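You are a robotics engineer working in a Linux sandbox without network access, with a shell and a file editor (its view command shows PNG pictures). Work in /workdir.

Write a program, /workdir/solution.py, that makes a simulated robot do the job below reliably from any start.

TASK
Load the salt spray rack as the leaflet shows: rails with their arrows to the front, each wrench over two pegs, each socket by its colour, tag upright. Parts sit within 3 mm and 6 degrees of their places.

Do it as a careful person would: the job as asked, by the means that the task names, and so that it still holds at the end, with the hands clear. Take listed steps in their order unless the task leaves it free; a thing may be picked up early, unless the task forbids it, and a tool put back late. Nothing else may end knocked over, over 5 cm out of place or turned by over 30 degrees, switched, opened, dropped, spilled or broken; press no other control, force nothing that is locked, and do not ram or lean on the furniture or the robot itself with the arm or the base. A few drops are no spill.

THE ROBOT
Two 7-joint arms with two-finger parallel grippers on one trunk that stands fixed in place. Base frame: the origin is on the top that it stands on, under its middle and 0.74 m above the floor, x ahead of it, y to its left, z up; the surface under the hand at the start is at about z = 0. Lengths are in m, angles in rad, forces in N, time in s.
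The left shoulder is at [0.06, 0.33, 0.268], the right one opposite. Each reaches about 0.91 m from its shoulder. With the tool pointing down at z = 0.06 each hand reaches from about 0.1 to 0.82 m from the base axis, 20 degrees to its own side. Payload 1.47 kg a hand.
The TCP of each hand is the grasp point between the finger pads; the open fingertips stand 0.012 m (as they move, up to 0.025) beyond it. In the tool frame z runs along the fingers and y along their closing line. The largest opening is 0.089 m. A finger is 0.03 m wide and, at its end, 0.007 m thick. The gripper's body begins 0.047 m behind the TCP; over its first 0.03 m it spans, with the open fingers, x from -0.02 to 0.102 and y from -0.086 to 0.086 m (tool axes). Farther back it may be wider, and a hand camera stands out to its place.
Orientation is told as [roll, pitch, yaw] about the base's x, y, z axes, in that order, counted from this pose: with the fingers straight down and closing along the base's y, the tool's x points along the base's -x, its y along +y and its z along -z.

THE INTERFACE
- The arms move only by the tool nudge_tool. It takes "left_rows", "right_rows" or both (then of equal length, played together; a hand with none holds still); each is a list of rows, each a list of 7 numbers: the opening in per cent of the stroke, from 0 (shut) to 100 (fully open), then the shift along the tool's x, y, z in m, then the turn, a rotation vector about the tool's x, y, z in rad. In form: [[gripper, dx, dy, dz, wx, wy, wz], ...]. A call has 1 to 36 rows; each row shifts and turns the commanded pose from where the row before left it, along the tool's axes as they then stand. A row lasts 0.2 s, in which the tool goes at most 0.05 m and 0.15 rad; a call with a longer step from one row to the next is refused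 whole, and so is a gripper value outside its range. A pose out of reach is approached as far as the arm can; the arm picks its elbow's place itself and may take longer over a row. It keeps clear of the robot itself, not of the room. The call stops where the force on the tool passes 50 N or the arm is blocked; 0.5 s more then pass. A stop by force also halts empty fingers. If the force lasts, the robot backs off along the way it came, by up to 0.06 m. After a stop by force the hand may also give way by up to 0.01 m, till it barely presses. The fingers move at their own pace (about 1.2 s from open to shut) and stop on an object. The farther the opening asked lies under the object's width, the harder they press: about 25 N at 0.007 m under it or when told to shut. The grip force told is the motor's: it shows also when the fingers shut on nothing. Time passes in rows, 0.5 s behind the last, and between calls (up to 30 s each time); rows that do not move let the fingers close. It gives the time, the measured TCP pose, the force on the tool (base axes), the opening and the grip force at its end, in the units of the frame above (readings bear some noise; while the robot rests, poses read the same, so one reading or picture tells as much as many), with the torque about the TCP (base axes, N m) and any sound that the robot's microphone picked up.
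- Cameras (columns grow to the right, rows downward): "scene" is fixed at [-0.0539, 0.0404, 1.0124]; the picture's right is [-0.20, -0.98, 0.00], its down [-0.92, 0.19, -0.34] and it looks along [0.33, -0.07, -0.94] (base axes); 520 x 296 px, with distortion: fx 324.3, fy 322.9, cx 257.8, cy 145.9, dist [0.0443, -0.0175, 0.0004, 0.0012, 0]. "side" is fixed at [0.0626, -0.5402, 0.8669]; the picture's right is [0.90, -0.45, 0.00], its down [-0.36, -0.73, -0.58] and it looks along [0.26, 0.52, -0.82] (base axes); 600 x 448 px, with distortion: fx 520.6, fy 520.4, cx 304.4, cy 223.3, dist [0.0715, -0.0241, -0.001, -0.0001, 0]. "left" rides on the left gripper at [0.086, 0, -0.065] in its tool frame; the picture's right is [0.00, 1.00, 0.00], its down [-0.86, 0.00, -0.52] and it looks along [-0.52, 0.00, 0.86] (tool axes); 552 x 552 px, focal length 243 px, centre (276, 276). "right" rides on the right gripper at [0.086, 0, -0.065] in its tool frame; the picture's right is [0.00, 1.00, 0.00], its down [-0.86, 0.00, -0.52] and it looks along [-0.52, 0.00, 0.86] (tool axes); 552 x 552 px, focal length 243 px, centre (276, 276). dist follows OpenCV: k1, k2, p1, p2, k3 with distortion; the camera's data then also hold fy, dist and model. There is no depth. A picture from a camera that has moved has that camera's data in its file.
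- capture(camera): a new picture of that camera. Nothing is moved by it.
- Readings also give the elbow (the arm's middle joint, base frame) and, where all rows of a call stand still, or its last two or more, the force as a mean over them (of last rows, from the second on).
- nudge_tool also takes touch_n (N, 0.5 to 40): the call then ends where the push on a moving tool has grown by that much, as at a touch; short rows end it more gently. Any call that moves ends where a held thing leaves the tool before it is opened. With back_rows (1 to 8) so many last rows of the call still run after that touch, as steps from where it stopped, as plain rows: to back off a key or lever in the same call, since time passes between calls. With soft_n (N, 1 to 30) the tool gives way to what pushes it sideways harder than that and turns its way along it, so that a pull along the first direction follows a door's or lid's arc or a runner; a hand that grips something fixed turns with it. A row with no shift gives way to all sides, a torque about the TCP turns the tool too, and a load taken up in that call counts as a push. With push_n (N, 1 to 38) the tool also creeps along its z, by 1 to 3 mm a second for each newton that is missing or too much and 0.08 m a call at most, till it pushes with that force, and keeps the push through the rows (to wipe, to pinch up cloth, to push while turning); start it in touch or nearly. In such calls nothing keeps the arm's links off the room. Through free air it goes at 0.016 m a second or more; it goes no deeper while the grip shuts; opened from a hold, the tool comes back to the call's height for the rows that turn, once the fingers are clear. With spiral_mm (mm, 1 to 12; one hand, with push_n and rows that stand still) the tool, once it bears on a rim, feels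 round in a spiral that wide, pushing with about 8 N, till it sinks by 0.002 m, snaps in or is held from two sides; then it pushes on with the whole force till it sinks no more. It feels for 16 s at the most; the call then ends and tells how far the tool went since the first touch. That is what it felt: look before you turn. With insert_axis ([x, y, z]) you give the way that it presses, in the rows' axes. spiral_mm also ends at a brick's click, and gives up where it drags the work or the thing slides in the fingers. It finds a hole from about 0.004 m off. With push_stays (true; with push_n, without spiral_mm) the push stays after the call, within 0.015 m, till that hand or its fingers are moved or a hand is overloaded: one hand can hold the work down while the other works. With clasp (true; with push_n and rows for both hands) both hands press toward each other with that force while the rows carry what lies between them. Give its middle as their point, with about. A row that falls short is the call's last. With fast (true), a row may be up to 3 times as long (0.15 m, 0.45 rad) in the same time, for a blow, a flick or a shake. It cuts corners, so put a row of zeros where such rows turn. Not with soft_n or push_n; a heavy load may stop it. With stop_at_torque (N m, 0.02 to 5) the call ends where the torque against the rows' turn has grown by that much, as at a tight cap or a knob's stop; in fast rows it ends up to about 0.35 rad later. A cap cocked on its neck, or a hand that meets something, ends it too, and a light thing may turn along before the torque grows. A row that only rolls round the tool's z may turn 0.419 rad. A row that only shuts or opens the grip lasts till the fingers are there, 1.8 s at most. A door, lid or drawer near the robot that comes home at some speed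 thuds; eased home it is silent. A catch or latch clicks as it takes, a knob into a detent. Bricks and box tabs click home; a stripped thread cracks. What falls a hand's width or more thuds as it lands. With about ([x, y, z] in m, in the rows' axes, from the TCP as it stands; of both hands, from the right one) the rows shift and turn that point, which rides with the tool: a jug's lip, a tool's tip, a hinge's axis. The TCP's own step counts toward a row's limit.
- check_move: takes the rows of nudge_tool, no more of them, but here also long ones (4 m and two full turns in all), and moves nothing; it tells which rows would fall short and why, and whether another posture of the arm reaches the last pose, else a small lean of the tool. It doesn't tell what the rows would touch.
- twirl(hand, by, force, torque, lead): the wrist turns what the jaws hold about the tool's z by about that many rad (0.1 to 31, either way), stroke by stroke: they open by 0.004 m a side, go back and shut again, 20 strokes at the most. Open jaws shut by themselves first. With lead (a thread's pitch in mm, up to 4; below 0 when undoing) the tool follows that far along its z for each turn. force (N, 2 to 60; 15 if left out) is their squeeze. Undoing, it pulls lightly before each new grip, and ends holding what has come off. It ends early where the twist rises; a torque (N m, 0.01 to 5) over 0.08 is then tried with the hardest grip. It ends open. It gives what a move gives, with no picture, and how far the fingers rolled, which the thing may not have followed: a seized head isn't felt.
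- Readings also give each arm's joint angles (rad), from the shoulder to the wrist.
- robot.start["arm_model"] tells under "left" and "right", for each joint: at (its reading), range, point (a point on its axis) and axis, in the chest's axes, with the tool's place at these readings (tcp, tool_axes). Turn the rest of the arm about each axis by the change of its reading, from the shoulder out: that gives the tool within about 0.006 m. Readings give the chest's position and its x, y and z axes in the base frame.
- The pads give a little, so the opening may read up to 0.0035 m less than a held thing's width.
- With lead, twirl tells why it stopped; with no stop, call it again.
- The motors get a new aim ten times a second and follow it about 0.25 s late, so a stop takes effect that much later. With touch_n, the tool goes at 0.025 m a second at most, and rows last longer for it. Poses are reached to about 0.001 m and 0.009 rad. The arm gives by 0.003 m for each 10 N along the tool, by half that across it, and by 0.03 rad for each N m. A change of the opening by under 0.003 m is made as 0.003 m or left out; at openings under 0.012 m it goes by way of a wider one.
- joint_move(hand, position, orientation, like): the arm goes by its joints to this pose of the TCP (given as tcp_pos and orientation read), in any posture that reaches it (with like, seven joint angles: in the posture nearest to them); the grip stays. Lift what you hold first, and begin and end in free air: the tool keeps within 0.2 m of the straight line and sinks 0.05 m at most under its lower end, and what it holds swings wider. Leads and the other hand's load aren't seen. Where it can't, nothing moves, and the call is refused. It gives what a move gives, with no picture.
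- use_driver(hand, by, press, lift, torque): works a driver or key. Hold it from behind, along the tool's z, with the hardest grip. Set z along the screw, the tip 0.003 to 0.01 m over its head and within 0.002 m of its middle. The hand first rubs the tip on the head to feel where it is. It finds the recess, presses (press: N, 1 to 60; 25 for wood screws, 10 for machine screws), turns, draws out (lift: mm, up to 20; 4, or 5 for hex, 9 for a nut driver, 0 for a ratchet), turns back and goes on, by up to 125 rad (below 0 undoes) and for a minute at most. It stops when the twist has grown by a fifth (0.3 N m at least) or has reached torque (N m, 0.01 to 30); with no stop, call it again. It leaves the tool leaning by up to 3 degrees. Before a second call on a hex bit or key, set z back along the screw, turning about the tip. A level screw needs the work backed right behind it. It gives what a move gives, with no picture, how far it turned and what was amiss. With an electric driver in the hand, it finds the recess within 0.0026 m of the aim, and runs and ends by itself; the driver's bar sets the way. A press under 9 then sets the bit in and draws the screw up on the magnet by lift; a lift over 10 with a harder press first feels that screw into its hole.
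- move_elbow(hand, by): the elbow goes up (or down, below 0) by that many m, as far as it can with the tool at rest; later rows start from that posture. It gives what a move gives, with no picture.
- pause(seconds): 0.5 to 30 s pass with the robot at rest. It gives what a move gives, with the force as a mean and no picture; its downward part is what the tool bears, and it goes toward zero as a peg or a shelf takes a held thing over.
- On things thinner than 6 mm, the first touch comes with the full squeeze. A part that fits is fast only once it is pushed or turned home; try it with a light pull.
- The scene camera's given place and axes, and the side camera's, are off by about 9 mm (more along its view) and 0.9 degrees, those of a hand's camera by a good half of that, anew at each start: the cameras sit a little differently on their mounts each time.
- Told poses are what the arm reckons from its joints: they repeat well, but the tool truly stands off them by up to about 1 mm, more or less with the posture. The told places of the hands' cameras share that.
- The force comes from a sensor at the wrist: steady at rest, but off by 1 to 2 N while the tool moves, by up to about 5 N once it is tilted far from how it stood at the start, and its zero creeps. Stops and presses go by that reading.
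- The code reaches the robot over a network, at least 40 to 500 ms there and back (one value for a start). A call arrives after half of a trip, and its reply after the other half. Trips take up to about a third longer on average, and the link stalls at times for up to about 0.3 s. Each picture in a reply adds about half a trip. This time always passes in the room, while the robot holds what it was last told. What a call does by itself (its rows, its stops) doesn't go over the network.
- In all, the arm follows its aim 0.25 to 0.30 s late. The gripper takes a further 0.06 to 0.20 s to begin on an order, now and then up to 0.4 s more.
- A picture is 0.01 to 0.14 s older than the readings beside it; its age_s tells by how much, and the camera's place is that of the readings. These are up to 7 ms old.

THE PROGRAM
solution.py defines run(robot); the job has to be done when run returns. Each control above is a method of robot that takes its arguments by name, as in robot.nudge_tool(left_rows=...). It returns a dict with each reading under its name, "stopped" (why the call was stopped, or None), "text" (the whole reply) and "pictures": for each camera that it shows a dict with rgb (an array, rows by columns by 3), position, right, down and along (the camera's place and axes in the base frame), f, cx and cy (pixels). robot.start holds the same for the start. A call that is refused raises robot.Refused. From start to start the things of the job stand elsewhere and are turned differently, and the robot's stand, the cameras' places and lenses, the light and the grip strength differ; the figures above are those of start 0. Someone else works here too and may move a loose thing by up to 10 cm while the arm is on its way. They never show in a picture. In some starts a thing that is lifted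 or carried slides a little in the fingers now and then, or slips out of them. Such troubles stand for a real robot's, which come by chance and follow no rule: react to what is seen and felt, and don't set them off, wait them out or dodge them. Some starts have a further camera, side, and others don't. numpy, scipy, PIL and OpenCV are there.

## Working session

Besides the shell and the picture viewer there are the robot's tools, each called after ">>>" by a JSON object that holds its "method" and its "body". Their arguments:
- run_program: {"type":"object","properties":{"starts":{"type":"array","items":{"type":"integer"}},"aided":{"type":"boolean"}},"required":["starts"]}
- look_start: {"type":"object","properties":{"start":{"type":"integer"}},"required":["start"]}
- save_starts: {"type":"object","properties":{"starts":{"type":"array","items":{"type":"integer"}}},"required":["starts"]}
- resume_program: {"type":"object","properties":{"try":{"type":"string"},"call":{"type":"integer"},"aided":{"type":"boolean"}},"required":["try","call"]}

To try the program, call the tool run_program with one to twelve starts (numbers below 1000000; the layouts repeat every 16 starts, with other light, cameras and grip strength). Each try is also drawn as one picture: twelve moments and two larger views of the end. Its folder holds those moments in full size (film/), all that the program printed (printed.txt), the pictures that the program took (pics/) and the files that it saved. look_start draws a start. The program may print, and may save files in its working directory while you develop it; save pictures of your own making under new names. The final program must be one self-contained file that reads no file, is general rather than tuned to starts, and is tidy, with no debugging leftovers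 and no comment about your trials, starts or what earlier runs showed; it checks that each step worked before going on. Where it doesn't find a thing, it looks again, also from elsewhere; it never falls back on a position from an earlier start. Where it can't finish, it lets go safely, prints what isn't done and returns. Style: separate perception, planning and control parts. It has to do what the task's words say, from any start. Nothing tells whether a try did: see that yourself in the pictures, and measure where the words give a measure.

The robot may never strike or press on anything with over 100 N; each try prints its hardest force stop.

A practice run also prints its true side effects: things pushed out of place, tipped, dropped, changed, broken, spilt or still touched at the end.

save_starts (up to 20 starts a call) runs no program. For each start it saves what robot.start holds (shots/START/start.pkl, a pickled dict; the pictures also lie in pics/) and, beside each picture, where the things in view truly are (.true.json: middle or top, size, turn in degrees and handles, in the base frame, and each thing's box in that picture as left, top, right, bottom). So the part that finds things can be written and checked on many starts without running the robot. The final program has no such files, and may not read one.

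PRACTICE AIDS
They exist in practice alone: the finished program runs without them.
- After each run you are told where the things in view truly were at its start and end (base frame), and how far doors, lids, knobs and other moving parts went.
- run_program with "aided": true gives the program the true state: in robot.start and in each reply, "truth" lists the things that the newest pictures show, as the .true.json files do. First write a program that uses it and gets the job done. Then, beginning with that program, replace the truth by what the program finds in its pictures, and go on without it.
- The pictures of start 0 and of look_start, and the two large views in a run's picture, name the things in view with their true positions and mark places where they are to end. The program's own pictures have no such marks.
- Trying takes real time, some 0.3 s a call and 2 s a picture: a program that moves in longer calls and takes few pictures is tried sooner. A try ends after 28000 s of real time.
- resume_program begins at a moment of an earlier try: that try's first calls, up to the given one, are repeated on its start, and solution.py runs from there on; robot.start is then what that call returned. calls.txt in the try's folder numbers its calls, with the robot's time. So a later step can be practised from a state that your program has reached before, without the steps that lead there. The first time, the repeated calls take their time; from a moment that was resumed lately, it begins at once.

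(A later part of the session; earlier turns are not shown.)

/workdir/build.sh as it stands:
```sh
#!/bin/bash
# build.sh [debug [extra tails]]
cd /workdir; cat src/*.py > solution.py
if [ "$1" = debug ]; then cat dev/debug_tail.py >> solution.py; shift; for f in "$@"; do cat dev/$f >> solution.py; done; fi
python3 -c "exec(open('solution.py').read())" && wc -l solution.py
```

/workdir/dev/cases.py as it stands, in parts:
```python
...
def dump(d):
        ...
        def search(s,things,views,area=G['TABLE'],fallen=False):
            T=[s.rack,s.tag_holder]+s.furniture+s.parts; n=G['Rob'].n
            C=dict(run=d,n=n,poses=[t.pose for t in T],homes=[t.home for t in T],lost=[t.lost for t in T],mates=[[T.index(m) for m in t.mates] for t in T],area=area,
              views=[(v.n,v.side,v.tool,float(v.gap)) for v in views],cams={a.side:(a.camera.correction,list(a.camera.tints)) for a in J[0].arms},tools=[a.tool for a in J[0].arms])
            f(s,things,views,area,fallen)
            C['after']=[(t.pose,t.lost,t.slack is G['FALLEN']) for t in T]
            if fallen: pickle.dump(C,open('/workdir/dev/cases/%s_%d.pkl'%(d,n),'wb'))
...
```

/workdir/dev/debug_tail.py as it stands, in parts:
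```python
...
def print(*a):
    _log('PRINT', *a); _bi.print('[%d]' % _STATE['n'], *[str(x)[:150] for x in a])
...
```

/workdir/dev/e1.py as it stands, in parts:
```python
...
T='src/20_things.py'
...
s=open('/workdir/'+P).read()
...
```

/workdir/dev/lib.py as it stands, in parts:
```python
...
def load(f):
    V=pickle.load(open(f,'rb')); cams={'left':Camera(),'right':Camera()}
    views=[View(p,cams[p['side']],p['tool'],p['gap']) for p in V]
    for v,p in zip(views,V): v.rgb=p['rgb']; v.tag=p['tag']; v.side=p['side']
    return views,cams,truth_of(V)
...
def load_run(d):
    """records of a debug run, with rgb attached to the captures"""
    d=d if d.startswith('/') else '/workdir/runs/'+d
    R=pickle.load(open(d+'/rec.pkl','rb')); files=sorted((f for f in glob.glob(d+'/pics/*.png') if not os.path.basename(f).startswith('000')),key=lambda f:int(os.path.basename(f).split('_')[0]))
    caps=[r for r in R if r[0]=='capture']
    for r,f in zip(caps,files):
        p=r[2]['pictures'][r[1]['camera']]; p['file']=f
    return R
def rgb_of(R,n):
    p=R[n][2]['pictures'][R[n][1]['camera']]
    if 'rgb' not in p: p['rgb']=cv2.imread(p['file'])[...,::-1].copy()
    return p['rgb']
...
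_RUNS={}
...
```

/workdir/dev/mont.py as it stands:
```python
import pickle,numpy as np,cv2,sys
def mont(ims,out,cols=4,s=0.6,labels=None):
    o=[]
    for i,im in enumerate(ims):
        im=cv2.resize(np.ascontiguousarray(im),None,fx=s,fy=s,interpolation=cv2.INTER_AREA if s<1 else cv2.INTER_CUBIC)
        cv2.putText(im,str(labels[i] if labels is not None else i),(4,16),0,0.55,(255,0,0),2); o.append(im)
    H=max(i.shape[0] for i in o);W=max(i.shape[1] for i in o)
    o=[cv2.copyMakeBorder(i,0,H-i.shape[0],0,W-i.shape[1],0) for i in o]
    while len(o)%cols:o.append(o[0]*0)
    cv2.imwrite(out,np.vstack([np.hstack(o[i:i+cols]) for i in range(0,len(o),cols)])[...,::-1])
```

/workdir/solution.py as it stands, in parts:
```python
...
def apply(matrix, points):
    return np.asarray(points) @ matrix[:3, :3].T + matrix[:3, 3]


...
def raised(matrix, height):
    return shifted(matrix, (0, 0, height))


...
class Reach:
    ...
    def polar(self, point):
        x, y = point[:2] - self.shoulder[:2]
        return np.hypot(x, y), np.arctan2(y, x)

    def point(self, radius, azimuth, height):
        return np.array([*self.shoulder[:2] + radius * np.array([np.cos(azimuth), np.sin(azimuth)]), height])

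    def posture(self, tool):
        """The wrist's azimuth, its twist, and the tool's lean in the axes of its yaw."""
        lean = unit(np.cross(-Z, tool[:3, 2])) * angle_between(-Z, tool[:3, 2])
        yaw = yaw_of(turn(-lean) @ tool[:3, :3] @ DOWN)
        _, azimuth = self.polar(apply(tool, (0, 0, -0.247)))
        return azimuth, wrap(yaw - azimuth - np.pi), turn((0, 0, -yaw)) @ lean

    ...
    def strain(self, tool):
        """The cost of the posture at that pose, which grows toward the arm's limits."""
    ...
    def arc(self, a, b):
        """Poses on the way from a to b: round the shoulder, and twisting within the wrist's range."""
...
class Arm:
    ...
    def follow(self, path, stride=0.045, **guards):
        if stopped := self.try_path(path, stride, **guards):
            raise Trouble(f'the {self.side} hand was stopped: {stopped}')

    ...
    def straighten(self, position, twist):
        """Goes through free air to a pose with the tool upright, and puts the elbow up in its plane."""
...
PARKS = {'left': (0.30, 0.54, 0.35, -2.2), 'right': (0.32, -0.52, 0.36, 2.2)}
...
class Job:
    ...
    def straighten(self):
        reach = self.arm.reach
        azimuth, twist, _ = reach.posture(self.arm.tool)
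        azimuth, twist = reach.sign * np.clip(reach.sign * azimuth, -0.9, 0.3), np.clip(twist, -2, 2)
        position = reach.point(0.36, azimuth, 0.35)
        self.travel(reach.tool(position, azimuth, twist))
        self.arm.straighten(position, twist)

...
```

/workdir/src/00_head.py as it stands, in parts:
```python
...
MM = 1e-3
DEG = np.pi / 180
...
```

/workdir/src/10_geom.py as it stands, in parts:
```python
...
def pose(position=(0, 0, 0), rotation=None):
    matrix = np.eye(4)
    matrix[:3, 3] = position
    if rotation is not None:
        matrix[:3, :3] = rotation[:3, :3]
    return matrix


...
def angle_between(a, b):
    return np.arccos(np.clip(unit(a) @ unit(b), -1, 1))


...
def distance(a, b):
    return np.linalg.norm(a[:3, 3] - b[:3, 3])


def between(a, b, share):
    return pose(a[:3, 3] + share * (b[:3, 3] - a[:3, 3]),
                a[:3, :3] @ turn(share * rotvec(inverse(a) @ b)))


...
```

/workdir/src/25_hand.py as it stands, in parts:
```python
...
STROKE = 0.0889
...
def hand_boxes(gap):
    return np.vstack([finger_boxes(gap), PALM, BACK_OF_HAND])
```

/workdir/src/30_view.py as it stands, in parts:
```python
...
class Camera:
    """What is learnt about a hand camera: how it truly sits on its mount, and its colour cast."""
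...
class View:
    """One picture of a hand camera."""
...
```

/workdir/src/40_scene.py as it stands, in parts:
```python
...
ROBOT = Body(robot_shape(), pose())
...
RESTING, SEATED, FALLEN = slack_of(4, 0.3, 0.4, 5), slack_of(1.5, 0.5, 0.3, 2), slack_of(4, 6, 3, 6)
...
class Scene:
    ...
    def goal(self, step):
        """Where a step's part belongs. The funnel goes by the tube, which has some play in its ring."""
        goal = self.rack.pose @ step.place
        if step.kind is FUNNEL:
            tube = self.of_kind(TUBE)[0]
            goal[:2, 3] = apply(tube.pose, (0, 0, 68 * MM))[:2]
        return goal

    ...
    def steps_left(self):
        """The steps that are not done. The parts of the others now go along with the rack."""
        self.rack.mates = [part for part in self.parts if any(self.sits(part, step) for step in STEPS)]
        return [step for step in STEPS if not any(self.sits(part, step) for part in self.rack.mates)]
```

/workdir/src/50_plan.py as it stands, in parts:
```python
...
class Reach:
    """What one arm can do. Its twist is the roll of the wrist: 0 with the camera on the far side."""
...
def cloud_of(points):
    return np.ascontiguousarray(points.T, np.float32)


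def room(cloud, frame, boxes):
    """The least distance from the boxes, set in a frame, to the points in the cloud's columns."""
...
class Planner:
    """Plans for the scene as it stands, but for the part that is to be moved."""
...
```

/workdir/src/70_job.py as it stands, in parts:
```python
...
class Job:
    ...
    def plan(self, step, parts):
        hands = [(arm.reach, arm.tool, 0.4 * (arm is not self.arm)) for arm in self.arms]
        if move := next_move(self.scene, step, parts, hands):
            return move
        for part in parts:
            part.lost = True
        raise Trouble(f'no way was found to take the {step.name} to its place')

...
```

```bash
cd /workdir && cat dev/lib.py dev/ed.py dev/cases.py dev/t4.py dev/debug_tail.py dev/inject.py dev/story.sh dev/rp.py
```

```text
import sys,pickle,glob,time,os; sys.path.insert(0,'/workdir/dev')
for _f in sorted(glob.glob('/workdir/src/*.py')): exec(compile(open(_f).read(),_f,'exec'))
from mont import mont
np.set_printoptions(precision=3,suppress=True,linewidth=170)
SURVEYS=sorted(glob.glob('/workdir/runs/01[01]_*/V.pkl'),key=lambda f:int(f.split('start')[1].split('/')[0])%16)
def truth_of(V):
    T={}
    for p in V:
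        for t in p['truth'] or []: T[(t['name'],tuple(t['centre']))]=t
    return list(T.values())
def true_pose(t):
    z=0
    if 'wrench' in t['name'] and 'ring' in t['name']: z=0.0165
    if t['name']=='batch tag': z=0.006
    return flat_pose(*t['centre'][:2],z,t['yaw']*DEG)
def load(f):
    V=pickle.load(open(f,'rb')); cams={'left':Camera(),'right':Camera()}
    views=[View(p,cams[p['side']],p['tool'],p['gap']) for p in V]
    for v,p in zip(views,V): v.rgb=p['rgb']; v.tag=p['tag']; v.side=p['side']
    return views,cams,truth_of(V)
def overlay(view,bodies,z=2,box=None,blockers=None,mask=False):
    im=np.clip(view.rgb if hasattr(view,'rgb') else view.image,0,255).astype('u1').copy()
    if mask: im[view.free==0]=im[view.free==0]//2+(0,0,100)
    im=cv2.resize(im,None,fx=z,fy=z,interpolation=cv2.INTER_CUBIC); U=[]
    for b in bodies:
        m=Match(b,view,2,[o for o in (blockers if blockers is not None else bodies) if o is not b])
        if not m.size: continue
        uv=(view.project(m.points)+.5)*z-.5; U.append(uv)
        s=(m.strength*np.exp(-0.5*(m.offsets/0.9)**2)).max(1)
        for u,g in zip(uv,s): cv2.circle(im,(int(u[0]*16),int(u[1]*16)),12,(0,255,0) if g>0.4 else (255,0,255),-1,cv2.LINE_AA,4)
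    if box=='auto' and U:
        U=np.vstack(U); a=np.maximum(U.min(0)-25,0).astype(int); b=(U.max(0)+25).astype(int); return im[a[1]:b[1],a[0]:b[0]]
    if box is not None and box!='auto': return im[box[1]*z:box[3]*z,box[0]*z:box[2]*z]
    return im
def v6(T): return np.r_[T[:3,3]/MM,rotvec(T)/DEG].round(2)
def loadcal(f):
    views,cams,T=load(f); c,b=pickle.load(open('/workdir/dev/cal.pkl','rb'))[f]
    for k in cams: cams[k].correction=c[k]
    for v in views: v.mask_hand()
    return views,cams,T,b
def load_run(d):
    """records of a debug run, with rgb attached to the captures"""
    d=d if d.startswith('/') else '/workdir/runs/'+d
    R=pickle.load(open(d+'/rec.pkl','rb')); files=sorted((f for f in glob.glob(d+'/pics/*.png') if not os.path.basename(f).startswith('000')),key=lambda f:int(os.path.basename(f).split('_')[0]))
    caps=[r for r in R if r[0]=='capture']
    for r,f in zip(caps,files):
        p=r[2]['pictures'][r[1]['camera']]; p['file']=f
    return R
def rgb_of(R,n):
    p=R[n][2]['pictures'][R[n][1]['camera']]
    if 'rgb' not in p: p['rgb']=cv2.imread(p['file'])[...,::-1].copy()
    return p['rgb']
def crops(R,ns,out,box=(150,170,400,420),s=2,cols=2):
    mont([rgb_of(R,n)[box[1]:box[3],box[0]:box[2]] for n in ns],out,cols,s,ns)
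_RUNS={}
def load_case(name):
    C=pickle.load(open('/workdir/dev/cases/%s.pkl'%name,'rb'))
    if C['run'] not in _RUNS: _RUNS[C['run']]=load_run(C['run'])
    R=_RUNS[C['run']]; S=Scene(); T=[S.rack,S.tag_holder]+S.furniture+S.parts
    for t,p,l,m in zip(T,C['poses'],C['lost'],C['mates']): t.pose,t.lost,t.mates=p,l,[T[k] for k in m]
    cams={k:Camera(c,list(t)) for k,(c,t) in C['cams'].items()}; views=[]
    for n,side,tool,gap in C['views']:
        rgb=rgb_of(R,n); v=View(R[n][2]['pictures'][side],cams[side],tool,float(gap)); v.rgb=rgb; v.n=n; views.append(v)
    return S,views,C['area']
def sub(p,a,b,n=1):
    p='/workdir/'+p; s=open(p).read(); assert s.count(a)>=1,(p,a); open(p,'w').write(s.replace(a,b) if n==0 else s.replace(a,b,n))
def span(p,a,b,new):
    p='/workdir/'+p; s=open(p).read(); i=s.index(a); j=s.index(b,i+1) if b else len(s); open(p,'w').write(s[:i]+new+s[j:])
"""cases.py run... : replays and dumps the first fallen search after each drop (and every search that left the part lost)"""
from rp import *
def dump(d):
    def hook(G):
        J=[]; init=G['Job'].__init__
        def i2(s,r): init(s,r); J.append(s)
        G['Job'].__init__=i2; look=G['Arm'].look
        def l2(s): v=look(s); v.n=G['Rob'].n; v.side=s.side; return v
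        G['Arm'].look=l2; f=G['Scene'].search
        def search(s,things,views,area=G['TABLE'],fallen=False):
            T=[s.rack,s.tag_holder]+s.furniture+s.parts; n=G['Rob'].n
            C=dict(run=d,n=n,poses=[t.pose for t in T],homes=[t.home for t in T],lost=[t.lost for t in T],mates=[[T.index(m) for m in t.mates] for t in T],area=area,
              views=[(v.n,v.side,v.tool,float(v.gap)) for v in views],cams={a.side:(a.camera.correction,list(a.camera.tints)) for a in J[0].arms},tools=[a.tool for a in J[0].arms])
            f(s,things,views,area,fallen)
            C['after']=[(t.pose,t.lost,t.slack is G['FALLEN']) for t in T]
            if fallen: pickle.dump(C,open('/workdir/dev/cases/%s_%d.pkl'%(d,n),'wb'))
        G['Scene'].search=search
    replay(d,hook)
for d in sys.argv[1:]: dump(d)
from lib import *
import glob
names=sys.argv[1:] or sorted(os.path.basename(f)[:-4] for f in glob.glob('cases/0*.pkl'))
ims=[]
for name in names:
    S,views,area=load_case(name); lost=[p for p in (S.rack,*S.parts) if p.lost]; t=time.time(); S.search(lost,views,area,True); t=time.time()-t
    for p in lost:
        if p.lost: print(name,p.kind.name,'LOST'); continue
        oth=S.others(p,*p.mates)
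        print(name,'%.0fs'%t,p.kind.name,(p.middle/MM).round(),p.pose[:3,2].round(2),'F' if p.slack is FALLEN else 'R','%.2f'%credit(p,views,oth))
        ims+=[cv2.resize(o,None,fx=200/max(o.shape),fy=200/max(o.shape)) for v in views[:3] for o in [overlay(v,[p],3,'auto',oth)]]
mont(ims,'/workdir/v/a.png',9,1)


# ---------------- DEBUG TAIL ----------------
import pickle as _pickle, time as _time, traceback as _tb, builtins as _bi
np.set_printoptions(precision=2, suppress=True, linewidth=200)
_LOG = []; _REC = []; _STATE = {'t': 0.0, 'truth': {}, 'n': 0}
def _log(*a):
    line = '[%d %.1f] ' % (_STATE['n'], _STATE['t']) + ' '.join(str(x) for x in a); _LOG.append(line)
    if _STATE.get('echo'): _bi.print(line)
def print(*a):
    _log('PRINT', *a); _bi.print('[%d]' % _STATE['n'], *[str(x)[:150] for x in a])
def _v6(T): return np.r_[T[:3, 3] / MM, rotvec(T) / DEG].round(2)
def _d6(a, b, c=(0, 0, 0)): return np.r_[(apply(b, c) - apply(a, c)) / MM, rotvec(b[:3, :3] @ a[:3, :3].T) / DEG].round(2)
class _Robot:
    def __init__(s, r): s.r, s.start, s.Refused = r, r.start, r.Refused; _REC.append(('start', {}, s.strip(r.start)))
    def strip(s, rep):
        rep = dict(rep); rep['pictures'] = {k: {a: b for a, b in v.items() if a != 'rgb'} for k, v in (rep.get('pictures') or {}).items()}; return rep
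    def __getattr__(s, name):
        def call(**kw):
            _STATE['n'] += 1
            try: rep = getattr(s.r, name)(**kw)
            except s.Refused as e:
                _log('REFUSED', name, e); _REC.append((name, kw, str(e))); raise
            _REC.append((name, kw, s.strip(rep))); _STATE['t'] = rep.get('time_s', _STATE['t'])
            if rep.get('stopped') and 'as was asked' not in rep['stopped']: _log('STOPPED', name, rep['stopped'], [(k, rep[k]) for k in rep if 'wrist_' in k and (k.split('_')[0] + '_rows') in kw])
            if name == 'check_move' and 'fall short' in rep['text']: _log('CHECK', rep['text'][:400])
            return rep
        return call
def _wrap(cls, name, after=None, before=None):
    f = getattr(cls, name)
    def g(*a, **k):
        b = before(*a, **k) if before else None
        r = f(*a, **k)
        if after: after(r, b, *a, **k)
        return r
    setattr(cls, name, g)
_wrap(Thing, 'match', lambda r, b, s, place, views, slack, reaches, bl, axes=None: len(views) == 1 and _STATE.get('quiet') != 1 and _log('   match', s.kind.name, '%.2f' % r[0], len(reaches), _d6(place, r[1], s.shape.middle) if axes is None else ('tool', _d6(inverse(axes) @ place, inverse(axes) @ r[1], s.shape.middle))))
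def _q(v):
    _STATE['quiet'] = v
_wrap(Scene, 'search', lambda r, b, s, things, *a, **k: (_q(0), _log('search', [(t.kind.name, 'LOST' if t.lost else ((t.middle / MM).round().astype(int).tolist(), t.pose[:3, 2].round(2).tolist(), 'F' if t.slack is FALLEN else 'R', round(credit(t, a[0], s.others(t, *t.mates)), 2))) for t in things])), lambda *a, **k: _q(1))
_wrap(Job, 'plan', lambda m, b, s, step, parts: _log('plan', m.part.kind.name, m.reach.sign, 'final' if m.final else 'RELAY', 'cost %.2f gap %.0f' % (m.cost, m.grasp.gap / MM), 'lean %.0f/%.0f' % tuple(angle_between(x[:3, 2], -Z) / DEG for x in (m.pick, m.place)), 'tw %.1f/%.1f' % tuple(m.reach.posture(x)[1] for x in (m.pick, m.place)), m.pick[:3, 3].round(3).tolist()))
_wrap(Hold, '__init__', lambda r, b, s, part, view: _log('picked', part.kind.name, 'gap %.1f' % (s.gap / MM), _v6(s.pose)))
_wrap(Hold, 'update', lambda r, b, s, v: _log('   hold', r, _d6(b, s.pose, s.shape.middle), '%.2f' % (lambda m: m.support() / m.weight.sum())(Match(Body(s.shape, v.tool @ s.pose), v, 2))), lambda s, v: s.pose)
_wrap(Arm, 'feel_down', lambda r, b, s: _log('   feel', _d6(b, s.tool)), lambda s: s.tool)
_wrap(Job, 'lower', lambda r, b, s, *a: _log('   lower left %.1f' % (r / MM)))
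_wrap(Arm, 'try_path', lambda r, b, s, path, stride=0.045, **g: (stride < 0.0016 or r or distance(s.tool, path[-1]) > 0.003) and _log('   path', s.side, 'STOP' if r else '', 'err', _d6(path[-1], s.tool), 'gap %.1f' % (s.gap / MM)))
_wrap(Arm, 'straighten', lambda r, b, s, *a: _log('straighten', s.side, b, s.joints), lambda s, *a: s.joints)
def _off(s, part):
    return min((_d6(pose(), inverse(s.scene.rack.pose @ st.place) @ part.pose, part.shape.middle) for st in STEPS if st.kind is part.kind), key=lambda d: np.linalg.norm(d[:3]))
_wrap(Job, 'confirm', lambda r, b, s, m: _log('let go', m.part.kind.name, 'LOST' if m.part.lost else _off(s, m.part)))
_wrap(Job, 'inspect', lambda r, b, s: [_log('inspect', p.kind.name, 'LOST' if p.lost else _off(s, p)) for p in s.scene.parts])
_wrap(Job, 'begin', lambda r, b, s: _log('begin', [_v6(a.camera.correction) for a in s.arms], _v6(s.scene.rack.pose)))
_run = run
def run(robot):
    t0 = _time.process_time()
    try: _run(_Robot(robot))
    except Exception:
        _log(_tb.format_exc()); _bi.print(_tb.format_exc()[-700:])
    finally:
        _log('cpu %.0f' % (_time.process_time() - t0))
        if not _STATE.get('replay'):
            open('log.txt', 'w').write('\n'.join(_LOG) + '\n'); _pickle.dump(_REC, open('rec.pkl', 'wb'))

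# ---------------- INJECTED DROPS (test only) ----------------
_ODDS = {'rail': 0.5, 'wrench': 0.4, 'socket': 0.5, 'tag': 1, 'tube': 1, 'funnel': 1}
_ROUTE = 0.25
_put = Job.put
def _put_or_drop(s, move, step):
    if not hasattr(s, 'rng'): s.rng = np.random.default_rng(int(abs(s.scene.rack.pose[0, 3]) * 1e9) % 100000); s.seen = set()
    rng, arm = s.rng, s.arm
    if step in s.seen or (s.seen.add(step) or rng.random() > _ODDS[step.kind.name.split()[-1]]): return _put(s, move, step)
    if rng.random() < _ROUTE:
        path = Planner(s.scene, s.hold.part).route(arm.reach, arm.aim, raised(s.hold.tool_for(move.goal), HOVER), arm.gap, s.hold.pose)
        arm.follow(path[:rng.integers(1, len(path))]); how = 'route'
    else:
        h = rng.uniform(-0.05, 0.03); arm.follow([raised(arm.aim, h)], 0.02); how = 'lift %.0f' % (h / MM + 80)
    v = np.r_[rng.normal(0, 0.004, 2), 0.006]; w = rng.normal(0, 0.03, 3); a = arm.aim
    _log('DROP', step.name, how, (arm.tool[:3, 3] / MM).round())
    arm.opening = arm.gap + 7 * MM
    arm.nudge([pose(a[:3, 3] + k * v, turn(k * w) @ a[:3, :3]) for k in (1, 2, 3, 3, 3)])
    arm.open_to(0)
    raise Trouble('DROPPED ' + step.name)
Job.put = _put_or_drop
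def _load(self):
    tries, inspected = dict.fromkeys(STEPS, 0), False
    while (steps := [s for s in self.scene.steps_left() if tries[s] < 9 and not (s.kind is FUNNEL and tries[STEPS[-2]] >= 9)]) or not inspected:
        try:
            if steps:
                step, inspected = steps[0], False
                tries[step] += 1
                self.do(step)
            else:
                inspected = True
                self.inspect()
        except Trouble as trouble:
            (_log if 'DROPPED' in str(trouble) else print)(f'{trouble}'[:70])
            self.recover()
Job.load = _load
#!/bin/bash
# story.sh run : the drops and what came of them
grep -hE "DROP |search|PRINT|let go|plan |STOPPED|Trace|Error" /workdir/runs/$1/log.txt | sed -E 's/^\[([0-9]+) [0-9.]+\]/\1/; s/np.float64//g; s/ +/ /g; s/, /,/g' | awk '
/DROP /{on=1; print; next}
/ plan /{p=$0; next}
on&&/let go/{print "   ", p; print "   ", $0; if ($0!~/LOST/ && p~/final/) on=0; next}
on{ if ($0~/PRINT/ && $0~/no way/) {nw++; next}; print "   ", substr($0,1,170)}'
"""generic replay: replay(d, hook, stop) ; hook(G) patches the run's own solution"""
import sys,pickle,os,numpy as np,cv2,glob
sys.path.insert(0,'/workdir/dev')
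from lib import load_run,rgb_of
class Done(BaseException): pass
def replay(d,hook,stop=10**6):
    R=load_run(d); G={'__name__':'sol'}; exec(compile(open('/workdir/runs/%s/solution.py'%d).read(),'sol','exec'),G)
    class Rob:
        class Refused(Exception): pass
        start=R[0][2]; n=0
        def __getattr__(s,name):
            def call(**kw):
                Rob.n+=1
                if Rob.n>stop or Rob.n>=len(R): raise Done
                assert R[Rob.n][0]==name,(Rob.n,name,R[Rob.n][0])
                if name=='capture': rgb_of(R,Rob.n)
                if isinstance(R[Rob.n][2],str): raise Rob.Refused(R[Rob.n][2])
                return R[Rob.n][2]
            return call
    G['_STATE']['replay']=1; G['Rob']=Rob; G['R']=R; hook(G)
    try: G['run'](Rob())
    except Done: pass
    return G
```

```bash
cd /workdir && ./build.sh && cat >> dev/lib.py <<'E'
def case_scene(name,after=False):
    """scene of a case with homes; after=True: as the run's search left it"""
    C=pickle.load(open('/workdir/dev/cases/%s.pkl'%name,'rb')); S=Scene(); T=[S.rack,S.tag_holder]+S.furniture+S.parts
    for t,p,l,m,h in zip(T,C['poses'],C['lost'],C['mates'],C.get('homes',C['poses'])): t.pose,t.lost,t.mates,t.home=p,l,[T[k] for k in m],h
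    was=[t for t in T if t.lost]
    if after:
        for t,(p,l,f) in zip(T,C['after']):
            if t.lost and not l: t.fallen=True
            t.pose,t.lost,t.slack=p,l,FALLEN if f else RESTING
    return S,C,was
def load_case(name,after=False):
    S,C,was=case_scene(name,after)
    if C['run'] not in _RUNS: _RUNS.clear(); _RUNS[C['run']]=load_run(C['run'])
    R=_RUNS[C['run']]; S.was=was
    cams={k:Camera(c,list(t)) for k,(c,t) in C['cams'].items()}; views=[]
    for n,side,tool,gap in C['views']:
        rgb=rgb_of(R,n); v=View(R[n][2]['pictures'][side],cams[side],tool,float(gap)); v.rgb=rgb; v.n=n; views.append(v)
    return S,views,C['area']
def case_names(pat='0*'):
    return sorted((os.path.basename(f)[:-4] for f in glob.glob('/workdir/dev/cases/%s.pkl'%pat)),key=lambda s:(s.rsplit('_',1)[0],int(s.rsplit('_',1)[1])))
E
cat > dev/p2.py <<'E'
"""p2.py [cases]: plan for each part that a case's search found"""
from lib import *
names=sys.argv[1:] or case_names('01[6-9]*')
for name in names:
    S,C,was=case_scene(name,True); left=S.steps_left()
    hands=[(Reach(s),t,0) for s,t in zip(('left','right'),C['tools'])]
    for p in was:
        if p.lost or p in S.rack.mates or p not in S.parts: continue
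        step=next((s for s in left if s.kind is p.kind),None); t=time.time()
        m=Planner(S,p).plan(S.goal(step),hands)
        print(name[4:],p.kind.name,(p.middle/MM).round().astype(int),'z',p.pose[:3,2].round(1),'%.0fs'%(time.time()-t),'NONE' if m is None else '%s %.1f w%.0f lean %.0f/%.0f'%('final' if m.final else 'RELAY',m.cost,m.grasp.width/MM,*(angle_between(x[:3,2],-Z)/DEG for x in (m.pick,m.place))),flush=True)
E
pgrep -fa cases.py; cd dev; OMP_NUM_THREADS=1 timeout 570 python3 p2.py
```

```text
1838 solution.py
start36_57 rail [449 169  19] z [-0.  0.  1.] 0s final 1.5 w22 lean 0/0
start36_106 rail [561  72  19] z [-0.  0.  1.] 0s final 1.5 w22 lean 0/0
start36_173 gold wrench [317 -65  24] z [-0.1  0.2  1. ] 1s final 3.6 w10 lean 12/0
start36_203 black wrench [ 315 -160   28] z [ 0.  -0.3  1. ] 1s final 3.4 w11 lean 0/15
start36_385 silver wrench [ 530 -228   19] z [0.8 0.1 0.6] 0s NONE
start36_409 silver wrench [ 530 -226   20] z [0.8 0.  0.6] 0s NONE
start36_473 gold socket [ 332 -186   25] z [-0.4 -0.9  0. ] 1s final 8.1 w25 lean 33/60
start36_524 blue socket [353 115  20] z [ 0. -0.  1.] 1s final 0.4 w25 lean 0/0
start36_569 tag [535 242   2] z [ 0.7  0.7 -0. ] 0s final 15.8 w36 lean 60/30
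start36_579 tag [535 242   2] z [ 0.7  0.7 -0. ] 0s final 15.7 w36 lean 60/30
start36_589 tag [535 241   2] z [ 0.7  0.7 -0. ] 0s final 16.0 w36 lean 60/30
start36_601 tag [535 241   2] z [ 0.7  0.7 -0. ] 0s final 16.2 w36 lean 60/30
start36_613 tag [535 241   2] z [ 0.7  0.7 -0. ] 1s RELAY 24.5 w36 lean 0/0
start36_639 tube [ 79 195  15] z [-0.5  0.9  0. ] 6s RELAY 10.9 w30 lean 30/30
start36_703 funnel [154 147  19] z [-0.9  0.1  0.5] 1s final 5.0 w56 lean 13/60
start36_736 gold wrench [317 -59  45] z [-0.1 -0.   1. ] 0s final 2.3 w10 lean 4/0
start36_736 tag [355 -47  37] z [-1.  -0.1 -0.1] 0s NONE
start36_760 silver wrench [ 533 -224   20] z [ 0.8 -0.   0.6] 0s NONE
start40_99 blue wrench [ 379 -175   15] z [-0. -0.  1.] 1s final 6.0 w8 lean 31/30
start40_164 black wrench [ 342 -203   22] z [ 0.1 -0.2  1. ] 0s final 2.6 w11 lean 12/0
start40_212 silver wrench [ 343 -334   16] z [0. 0. 1.] 0s final 3.1 w12 lean 1/0
start40_256 blue socket [274 224  18] z [ 0. -0.  1.] 1s final 1.0 w25 lean 15/15
start40_273 silver socket [ 509 -254   26] z [ 0.  1. -0.] 1s NONE
start40_281 silver socket [ 490 -119   43] z [ 0.9  0.  -0.3] 6s NONE
start40_305 silver socket [ 510 -255   13] z [0. 1. 0.] 0s NONE
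start40_313 silver socket [479 -45  25] z [ 1.   0.  -0.2] 4s RELAY 12.5 w25 lean 15/15
start40_325 silver socket [514 -17  40] z [-1. -0. -0.] 0s final 7.5 w25 lean 61/30
start40_393 blue socket [390 -17  25] z [-0.6 -0.8 -0. ] 1s NONE
start40_400 blue socket [391 -17  25] z [-0.6 -0.8 -0. ] 1s NONE
start40_407 blue socket [391 -17  25] z [-0.6 -0.8 -0. ] 1s NONE
start40_414 blue socket [390 -17  25] z [-0.6 -0.8 -0. ] 1s NONE
start40_421 blue socket [391 -18  25] z [-0.6 -0.8 -0. ] 1s NONE
start40_445 tag [457 412  18] z [-0.4 -0.9 -0. ] 0s final 6.2 w4 lean 30/60
start40_498 tube [104 225  15] z [0.8 0.6 0. ] 0s final 16.0 w30 lean 47/45
start40_578 tube [104 225  15] z [ 0.8  0.6 -0. ] 0s final 14.8 w30 lean 61/30
start40_592 tube [103 225  15] z [-0.8 -0.6  0. ] 0s final 13.3 w30 lean 33/60
start40_605 tube [104 225  14] z [-0.8 -0.6  0. ] 0s final 13.7 w30 lean 33/60
start41_45 rail [474 134  17] z [-0.  0.  1.] 0s final 2.4 w22 lean 1/0
start41_109 blue wrench [ 264 -285   15] z [ 0. -0.  1.] 0s final 3.2 w8 lean 16/15
start41_220 silver socket [92 60 18] z [-0.  0.  1.] 0s final 1.0 w25 lean 14/15
start41_264 black socket [220 125  10] z [ 1.  -0.1 -0. ] 0s final 11.3 w25 lean 32/60
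start41_331 blue socket [286 196  17] z [0. 0. 1.] 0s final 0.3 w25 lean 1/0
start41_376 tag [346 298   6] z [-1.  -0.1 -0. ] 0s NONE
start41_405 tag [346 298   7] z [-1.  -0.1 -0. ] 0s NONE
start41_412 tag [346 298   7] z [-1.  -0.1 -0. ] 0s NONE
start41_419 tag [346 298   7] z [-1.  -0.1 -0. ] 0s NONE
start41_445 tube [477 347  15] z [ 0.1 -1.  -0. ] 0s final 6.0 w30 lean 45/45
start41_496 funnel [184 334  18] z [-0.3  0.8  0.5] 0s final 13.7 w56 lean 25/60
start41_543 funnel [173 328  18] z [-0.5  0.7  0.5] 5s RELAY 7.4 w56 lean 42/43
start41_707 funnel [171 328  17] z [-0.5  0.7  0.5] 4s RELAY 7.7 w56 lean 42/43
start42_58 rail [394 264  11] z [-0.2 -1.   0. ] 0s NONE
start42_102 black socket [211 358  12] z [-0.5  0.9  0. ] 3s RELAY 14.5 w25 lean 31/30
start42_109 rail [394 264  11] z [-0.2 -1.   0. ] 0s NONE
start42_116 rail [394 264  12] z [-0.2 -1.   0. ] 0s NONE
start42_123 rail [394 264  12] z [-0.2 -1.   0. ] 0s NONE
start42_130 rail [394 264  12] z [-0.2 -1.  -0. ] 0s NONE
start42_176 gold wrench [ 329 -224   16] z [-0.  0.  1.] 0s final 1.6 w10 lean 1/0
start42_311 black socket [210 358  11] z [-0.5  0.9 -0. ] 0s NONE
start42_318 black socket [210 358  11] z [-0.5  0.9  0. ] 0s NONE
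start42_325 black socket [210 358  11] z [-0.5  0.9  0. ] 0s NONE
start42_332 black socket [210 358  11] z [-0.5  0.9  0. ] 0s NONE
start42_396 tag [454 594  23] z [-0.  0. -1.] 1s RELAY 29.4 w36 lean 30/60
start42_405 tag [454 598  17] z [-0. -1. -0.] 0s final 6.6 w4 lean 30/60
start42_458 tube [351 567  14] z [0.2 1.  0. ] 0s final 6.5 w30 lean 30/60
start42_502 funnel [160 498  20] z [0.1 0.9 0.5] 0s final 2.3 w56 lean 32/30
start42_533 funnel [158 498  19] z [0.1 0.9 0.5] 0s final 2.4 w56 lean 32/30
start42_565 blue wrench [310  90  30] z [ 0.1 -0.2  1. ] 0s final 0.9 w8 lean 6/15
start42_565 gold wrench [274  90  31] z [ 0.  -0.2  1. ] 0s final 1.2 w10 lean 10/0
start42_565 black wrench [239  90  31] z [ 0.  -0.1  1. ] 0s final 1.1 w11 lean 8/0
start42_565 silver wrench [202  90  25] z [-0.  -0.1  1. ] 0s final 3.6 w12 lean 3/0
start42_662 blue wrench [310  90  30] z [ 0.1 -0.2  1. ] 0s final 1.0 w8 lean 6/15
start42_662 gold wrench [275  91  31] z [-0.1 -0.2  1. ] 0s final 1.0 w10 lean 11/0
start42_662 black wrench [239  90  31] z [ 0.  -0.1  1. ] 0s final 2.1 w11 lean 7/15
start42_662 silver wrench [203  91  28] z [-0.  -0.1  1. ] 1s final 3.4 w12 lean 5/0
start42_689 blue wrench [310  90  30] z [ 0.  -0.2  1. ] 0s final 0.9 w8 lean 4/15
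start42_787 blue wrench [310  90  30] z [ 0.1 -0.2  1. ] 0s final 1.7 w8 lean 9/15
start42_787 gold wrench [275  91  30] z [-0.  -0.2  1. ] 0s final 1.4 w10 lean 6/15
start42_787 black wrench [240  91  31] z [ 0.  -0.1  1. ] 0s final 1.2 w11 lean 8/0
start42_787 silver wrench [205  91  31] z [-0.  -0.1  1. ] 0s final 1.1 w12 lean 7/0
start42_859 gold wrench [273  91  17] z [0. 0. 1.] 1s final 7.1 w10 lean 2/0
start42_859 black wrench [238  92  31] z [ 0.  -0.1  1. ] 0s final 2.3 w11 lean 8/15
start42_859 silver wrench [204  91  31] z [ 0.  -0.1  1. ] 0s final 1.2 w12 lean 7/0
start42_967 gold wrench [275  91  17] z [-0.  0.  1.] 1s final 6.1 w10 lean 2/0
start42_967 black wrench [239  91  31] z [-0.  -0.1  1. ] 0s final 1.2 w11 lean 8/0
start42_967 silver wrench [204  91  31] z [-0.  -0.1  1. ] 0s final 1.1 w12 lean 7/0
start42_1021 gold wrench [276  91  17] z [-0.  0.  1.] 1s final 5.3 w10 lean 1/0
start42_1021 black wrench [240  91  31] z [-0.  -0.1  1. ] 0s final 1.3 w11 lean 8/0
start42_1021 silver wrench [205  91  32] z [-0.1 -0.1  1. ] 0s final 1.2 w12 lean 8/0
start42_1073 gold wrench [275  91  31] z [-0.  -0.2  1. ] 0s final 0.9 w10 lean 9/0
start42_1073 black wrench [239  91  31] z [-0.  -0.1  1. ] 0s final 2.0 w11 lean 8/15
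start42_1073 silver wrench [202  91  20] z [ 0. -0.  1.] 0s final 4.2 w12 lean 1/0
start45_57 rail [399  16  18] z [0. 0. 1.] 0s final 2.9 w22 lean 1/0
start45_104 rail [396  44  19] z [-0. -0.  1.] 0s final 1.6 w22 lean 0/0
start45_149 blue wrench [ 246 -394   17] z [-0.  0.  1.] 0s final 1.8 w8 lean 15/15
start45_193 gold wrench [ 254 -473   17] z [0. 0. 1.] 0s final 2.4 w10 lean 15/15
start45_257 silver wrench [ 347 -371   12] z [0.1 0.  1. ] 0s final 2.3 w12 lean 4/0
start45_301 silver socket [219  66  12] z [-0.1 -1.   0. ] 0s NONE
start45_301 blue socket [216  23  19] z [-0. -0.  1.] 0s final 0.6 w25 lean 0/0
start45_335 silver socket [219  66  11] z [-0.1 -1.   0. ] 0s final 7.3 w25 lean 44/45
start45_403 gold socket [196 -65  19] z [ 0. -0.  1.] 0s final 0.3 w25 lean 0/0
start45_447 blue socket [376  71  19] z [0. 0. 1.] 0s final 0.4 w25 lean 1/0
start45_492 tag [425 209  30] z [ 0.3 -0.9 -0.3] 1s RELAY 9.2 w4 lean 5/15
start45_541 tube [-31 151  15] z [-0.8 -0.6  0. ] 0s final 15.2 w30 lean 45/45
```

```bash
cd /workdir && sed -n '/^\[569 /,/^\[640 /p' runs/016_start36/log.txt | grep -vE "   match" | cut -c1-230 | head -24; echo; sed -n '/^\[498 /,/^\[610 /p' runs/016_start40/log.txt | grep -vE "   match" | cut -c1-230 | head -24
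```

```text
[569 1470.1] search [('tag', ([535, 242, 2], [0.67, 0.74, -0.0], 'R', np.float64(0.79)))]
[569 1470.1] plan tag 1 final cost 15.76 gap 49 lean 60/30 tw -2.4/-0.5 [0.548, 0.255, 0.027]
[572 1484.4] PRINT no way was found to take the tag to its place
[579 1500.2] search [('tag', ([535, 242, 2], [0.67, 0.74, -0.0], 'R', np.float64(0.79)))]
[579 1500.2] plan tag 1 final cost 15.71 gap 49 lean 60/30 tw -2.4/-0.5 [0.547, 0.255, 0.027]
[582 1512.9] PRINT no way was found to take the tag to its place
[589 1528.5] search [('tag', ([535, 241, 2], [0.67, 0.75, -0.0], 'R', np.float64(0.77)))]
[589 1528.5] plan tag 1 final cost 16.00 gap 49 lean 60/30 tw -2.4/-0.5 [0.547, 0.255, 0.027]
[591 1540.1] straighten left [2.0, 0.866, -2.264, 2.03, 0.634, 1.721, 1.325] [0.253, -0.4, 0.012, 2.084, 0.007, 1.457, 1.955]
[594 1548.8] PRINT no way was found to take the tag to its place
[601 1564.4] search [('tag', ([535, 241, 2], [0.67, 0.74, -0.01], 'R', np.float64(0.8)))]
[601 1564.4] plan tag 1 final cost 16.15 gap 49 lean 60/30 tw -2.4/-0.5 [0.547, 0.255, 0.026]
[603 1574.0] straighten left [1.241, -0.595, -0.73, 2.061, -0.382, 1.548, 2.354] [0.239, -0.398, -0.007, 2.082, -0.003, 1.457, 1.97]
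[606 1582.8] PRINT no way was found to take the tag to its place
[613 1598.6] search [('tag', ([535, 241, 2], [0.67, 0.74, -0.0], 'R', np.float64(0.77)))]
[613 1598.6] plan tube 1 final cost 0.98 gap 43 lean 15/15 tw 0.5/0.7 [0.094, 0.14, 0.07]
[615 1612.1] straighten left [2.299, 0.625, -2.384, 2.061, 0.412, 1.562, 1.562] [0.243, -0.398, -0.019, 2.08, -0.005, 1.461, 1.974]
[618 1618.4] plan tube 1 final cost 0.59 gap 43 lean 15/15 tw 0.5/0.7 [0.093, 0.14, 0.07]
[622 1626.8]    path left  err [-0.14 -0.47  0.59 -0.27 -0.2   0.18] gap 43.6
[624 1628.3] picked tube gap 29.6 [ 14.36   0.21  69.4  160.23 -65.97 -20.86]
[627 1633.5] DROP tube lift 97 [ 94. 140. 168.]
[629 1636.7] DROPPED tube
[639 1656.6] search [('tube', ([79, 195, 15], [-0.51, 0.86, 0.0], 'R', np.float64(0.81)))]
[639 1656.6] plan tube 1 RELAY cost 10.93 gap 43 lean 30/30 tw 0.2/-0.7 [0.07, 0.21, 0.037]

[498 1108.7] search [('tube', ([104, 225, 15], [0.78, 0.63, 0.0], 'R', np.float64(0.77)))]
[498 1108.7] plan tube 1 final cost 16.04 gap 36 lean 47/45 tw -2.3/1.9 [0.13, 0.238, 0.036]
[499 1108.7] CHECK left hand would fall short: row 4, 5 (row 4: the arm would meet the robot's body; short by 0.08 m and 0.087 rad; another posture of the arm reaches the last pose)
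[501 1117.5] straighten left [0.827, -0.403, 0.054, 2.086, 0.021, 1.456, -0.908] [0.874, -0.4, 0.019, 2.084, 0.007, 1.456, -0.892]
[502 1117.5] CHECK left hand would fall short: row 4, 5, 6 (row 4: the arm would meet the robot's body; short by 0.028 m and 0.087 rad; another posture of the arm reaches the last pose)
[503 1117.5] CHECK left hand would fall short: row 10, 11, 12, 13, 14 (row 10: the arm would meet the robot's body; short by 0.028 m and 0.087 rad; no clear posture reaches the last pose from here)
[503 1117.5] plan tube -1 final cost 21.60 gap 36 lean 47/45 tw 2.7/-0.9 [0.13, 0.238, 0.036]
[506 1128.5] straighten right [-1.553, 1.326, 2.353, 1.96, -0.958, 2.142, -1.009] [-0.269, -0.396, -0.026, 2.08, -0.007, 1.461, -1.99]
[507 1128.5] CHECK right hand would fall short: row 10, 11 (row 10: the arm would meet the robot's body; short by 0.012 m and 0.035 rad; another posture of the arm reaches the last pose)
[509 1131.3] straighten right [-0.269, -0.393, -0.023, 2.075, -0.009, 1.463, -1.988] [-0.269, -0.394, -0.024, 2.079, -0.009, 1.463, -1.99]
[510 1131.3] CHECK right hand would fall short: row 10, 11 (row 10: the arm would meet the robot's body; short by 0.054 m and 0.052 rad; another posture of the arm reaches the last pose)
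[511 1131.3] CHECK right hand would fall short: row 26, 27, 28, 29, 30 (row 26: the arm would meet the robot's body; short by 0.012 m and 0.035 rad; no clear posture reaches the last pose from here)
[511 1131.3] plan tube 1 RELAY cost 22.59 gap 36 lean 33/33 tw -0.9/0.7 [0.107, 0.22, 0.037]
[513 1141.5] CHECK left hand would fall short: row 10, 11, 12, 13, 14 (row 10: the arm would meet the robot's body; short by 0.233 m and 0.0 rad; another posture of the arm reaches the last pose)
[515 1145.9] straighten left [0.59, -0.536, -0.656, 2.063, -0.319, 1.525, -1.684] [-0.269, -0.4, -0.024, 2.084, -0.012, 1.456, -1.993]
[516 1145.9] CHECK left hand would fall short: row 10, 11 (row 10: the arm would meet the robot's body; short by 0.047 m and 0.0 rad; another posture of the arm reaches the last pose)
[517 1145.9] CHECK left hand would fall short: row 18, 19, 20 (row 18: the arm would meet the robot's body; short by 0.047 m and 0.0 rad; no clear posture reaches the last pose from here; it does with the tool turned by [0.192, 0.
[517 1145.9] plan tube 1 RELAY cost 23.03 gap 36 lean 33/33 tw 2.2/1.7 [0.107, 0.22, 0.037]
[518 1145.9] CHECK left hand would fall short: row 18 (row 18: the arm would meet the robot's body; short by 0.035 m and 0.035 rad; another posture of the arm reaches the last pose)
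[520 1156.2] straighten left [-0.267, -0.4, -0.028, 2.084, -0.005, 1.454, -1.986] [-0.265, -0.4, -0.024, 2.084, -0.012, 1.454, -1.988]
[521 1156.2] CHECK left hand would fall short: row 18, 19 (row 18: the arm would meet the robot's body; short by 0.047 m and 0.052 rad; another posture of the arm reaches the last pose)
[522 1156.2] CHECK left hand would fall short: row 27, 28 (row 27: the arm would meet the robot's body; short by 0.049 m and 0.0 rad; no clear posture reaches the last pose from here; it does with the tool turned by [0.401, 0.227,
[522 1156.2] plan tube -1 RELAY cost 27.85 gap 36 lean 21/21 tw -0.9/-0.4 [0.105, 0.219, 0.035]
[524 1166.0] CHECK right hand would fall short: row 15, 16, 17, 18, 19, 20, 21, 22, 23, 24, 25, 26, 27 (row 15: the arm would meet the other arm; short by 0.029 m and 0.017 rad; another posture of the arm reaches the last pose)
```

```bash
cd /workdir && cat > dev/probe_tail.py <<'E'

import pickle,time
def run(robot):
    job=Job(robot); left,right=job.arms
    for arm in (right,left):
        radius,azimuth=arm.reach.polar(arm.tool[:3,3]); arm.follow([pose(arm.reach.point(min(radius,0.42),azimuth,0.36),arm.tool)])
    right.straighten(np.array(PARKS['right'][:3]),PARKS['right'][3]); left.straighten(np.array([0.36,0.2,0.36]),0)
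    rng=np.random.default_rng(0); out=[]; t0=time.time(); arm=left; reach=arm.reach
    while len(out)<700 and time.time()-t0<1100:
        k=rng.choice(3,p=[0.6,0.3,0.1]); c=[np.array([0.06,0.33]),np.array([-0.0,0.0]),np.array([0.06,-0.33])][k]
        a=[rng.uniform(-2.2,1.5),rng.uniform(-0.9,2.0),rng.uniform(0.3,1.6)][k]; d=np.array([np.cos(a),np.sin(a)])
        far=np.r_[c+d*[0.28,0.22,0.22][k],0.035]; near=np.r_[c+d*0.05,0.035]
        tw=rng.uniform(-2.7,2.7); la=rng.choice([0,15,30,45,60])*DEG; lean=np.array([0,la*rng.choice([-1,1]),0])+np.array([rng.choice([0,0,-15,15,-30,30])*DEG,0,0])
        if np.linalg.norm(lean)>63*DEG: continue
        T=reach.tool(far,reach.polar((far+near)/2)[1],tw,lean)
        if not np.isfinite(reach.strain(T)+reach.strain(raised(T,0.15))) or abs(reach.posture(T)[1]-tw)>1.2: continue
        if (apply(T,(0,0,-0.247))[:2]-T[:2,3])@d<-0.03: continue
        way=reach.arc(arm.aim,raised(T,0.15)); way=way[::len(way)//7+1]+[raised(T,0.15),T]
        path=way+[pose(far+(near-far)*s,T) for s in np.linspace(0,1,27)[1:]]
        st=[arm.aim,*path]
        try: r=robot.check_move(left_rows=[*map(arm.row,st,st[1:])])['text']
        except robot.Refused as e: r='REF '+str(e)
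        out.append((k,len(way),path,r))
    pickle.dump((out,robot.start['arm_model']),open('probe.pkl','wb')); print(len(out),time.time()-t0)
E
cat src/*.py dev/probe_tail.py > solution.py; pgrep -fa cases.py
```

```text
(no output)
```

>>> {"method": "run_program", "body": {"starts": [0]}}

```text
start 0: the program ran to its end; ended at 250 s after 704 calls; force stops 0; side effects: none; picture: runs/017_start0/film.png
truly, at the start (base frame, m): rack base middle [0.229, -0.024, 0.017], turned -179.0 degrees; peg rail middle [0.336, 0.132, 0.018], turned -92.0 degrees; peg rail middle [0.341, 0.196, 0.018], turned -104.0 degrees; silver ring wrench middle [0.339, -0.339, 0.017], turned -2.0 degrees; silver test socket middle [0.055, 0.114, 0.019], turned -63.0 degrees; black ring wrench middle [0.342, -0.259, 0.017], turned -2.0 degrees; black test socket middle [0.227, 0.13, 0.019], turned -79.0 degrees; gold ring wrench middle [0.337, -0.379, 0.017], turned -2.0 degrees; gold test socket middle [0.148, 0.152, 0.019], turned -110.0 degrees; blue ring wrench middle [0.341, -0.299, 0.017], turned -2.0 degrees; blue test socket middle [0.197, 0.223, 0.019], turned -86.0 degrees; collector tube middle [-0.008, 0.149, 0.038], turned 13.0 degrees; fog funnel middle [0.176, 0.334, 0.023], turned -152.0 degrees; batch tag middle [0.4, 0.287, 0.029], turned -77.0 degrees; immersion heater middle [0.353, -0.5, 0.08], turned -90.0 degrees; wrench rest middle [0.34, -0.319, 0.007], turned -92.0 degrees
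truly, at the end (base frame, m): rack base middle [0.229, -0.024, 0.017], turned -179.0 degrees; peg rail middle [0.336, 0.132, 0.018], turned -92.0 degrees; peg rail middle [0.341, 0.196, 0.018], turned -104.0 degrees; silver ring wrench middle [0.339, -0.339, 0.017], turned -2.0 degrees; silver test socket middle [0.055, 0.114, 0.019], turned -63.0 degrees; black ring wrench middle [0.342, -0.259, 0.017], turned -2.0 degrees; black test socket middle [0.227, 0.13, 0.019], turned -79.0 degrees; gold ring wrench middle [0.337, -0.379, 0.017], turned -2.0 degrees; gold test socket middle [0.148, 0.152, 0.019], turned -110.0 degrees; blue ring wrench middle [0.341, -0.299, 0.017], turned -2.0 degrees; blue test socket middle [0.197, 0.223, 0.019], turned -86.0 degrees; collector tube middle [-0.008, 0.149, 0.038], turned 13.0 degrees; fog funnel middle [0.176, 0.334, 0.023], turned -152.0 degrees; batch tag middle [0.4, 0.287, 0.029], turned -77.0 degrees; stem thermometer middle [0.237, -0.5, 0.069], turned -90.0 degrees; immersion heater middle [0.353, -0.5, 0.08], turned -90.0 degrees
700 991.3161656856537
```

```bash
cd /workdir && ./build.sh >/dev/null; cat > dev/pr.py <<'E'
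from lib import *
import re,collections
out,model=pickle.load(open('/workdir/runs/017_start0/probe.pkl','rb'))
cloud=cloud_of(ROBOT.skin); reach=Reach('left'); C=collections.Counter(); D=[]
FAR=0.2
for k,nw,path,r in out:
    m=re.search(r'short: row ([\d, ]+) \(row (\d+): ([^;]+); short by ([\d.]+) m and ([\d.]+) rad',r)
    if not m: C[k,r[:40]]+=1; continue
    rows=[int(x) for x in m[1].split(',')]; why=m[3]; first=int(m[2])
    early=first<=nw
    C[k,why,early]+=1
    if not early:
        T=path[first-1]; T=between(T,path[first-2],min(1,float(m[4])/distance(T,path[first-2])))
        D.append((k,why,T,first-nw))
for c in sorted(C.items(),key=str): print(c)
pickle.dump(D,open('/workdir/dev/probeD.pkl','wb'))
for k in range(3):
  for why in set(d[1] for d in D):
    S=[d for d in D if d[0]==k and d[1]==why]
    if S: print(k,why,len(S),'room',np.percentile([room(cloud,d[2],hand_boxes(STROKE))/MM for d in S],[0,10,25,50,75,90,100]).round(),'finite strain',np.mean([np.isfinite(reach.strain(d[2])) for d in S]).round(2))
print(out[3][3])
E
cd dev; OMP_NUM_THREADS=1 python3 pr.py
```

```text
((0, "the arm would meet the robot's body", False), 413)
((0, "the arm would meet the robot's body", True), 33)
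((0, 'joint 4 at its end (1 is at the shoulder)', False), 27)
((0, 'joint 4, 7 at its end (1 is at the shoulder)', False), 6)
((1, "the arm would meet the robot's body", False), 105)
((1, 'every row is in reach'), 15)
((1, 'the arm would meet the other arm', False), 2)
((1, 'the arm would meet the other arm', True), 4)
((2, "the arm would meet the robot's body", False), 55)
((2, "the arm would meet the robot's body", True), 4)
((2, 'the arm would meet the other arm', False), 27)
((2, 'the arm would meet the other arm', True), 9)
0 joint 4, 7 at its end (1 is at the shoulder) 6 room [19. 20. 26. 40. 40. 40. 40.] finite strain 0.0
0 the arm would meet the robot's body 413 room [ 0.  7. 15. 24. 33. 40. 40.] finite strain 0.46
0 joint 4 at its end (1 is at the shoulder) 27 room [ 9. 15. 18. 26. 39. 40. 40.] finite strain 0.0
1 the arm would meet the robot's body 105 room [0. 0. 0. 0. 2. 5. 7.] finite strain 0.87
1 the arm would meet the other arm 2 room [15. 17. 20. 24. 29. 32. 33.] finite strain 0.0
2 the arm would meet the robot's body 55 room [ 0.  3.  7. 13. 20. 31. 35.] finite strain 0.85
2 the arm would meet the other arm 27 room [ 5. 11. 15. 28. 39. 40. 40.] finite strain 0.0
left hand would fall short: row 24, 25, 26, 27, 28, 29, 30, 31, 32, 33, 34 (row 24: the arm would meet the robot's body; short by 0.01 m and 0.0 rad; no clear posture reaches the last pose from here)
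```

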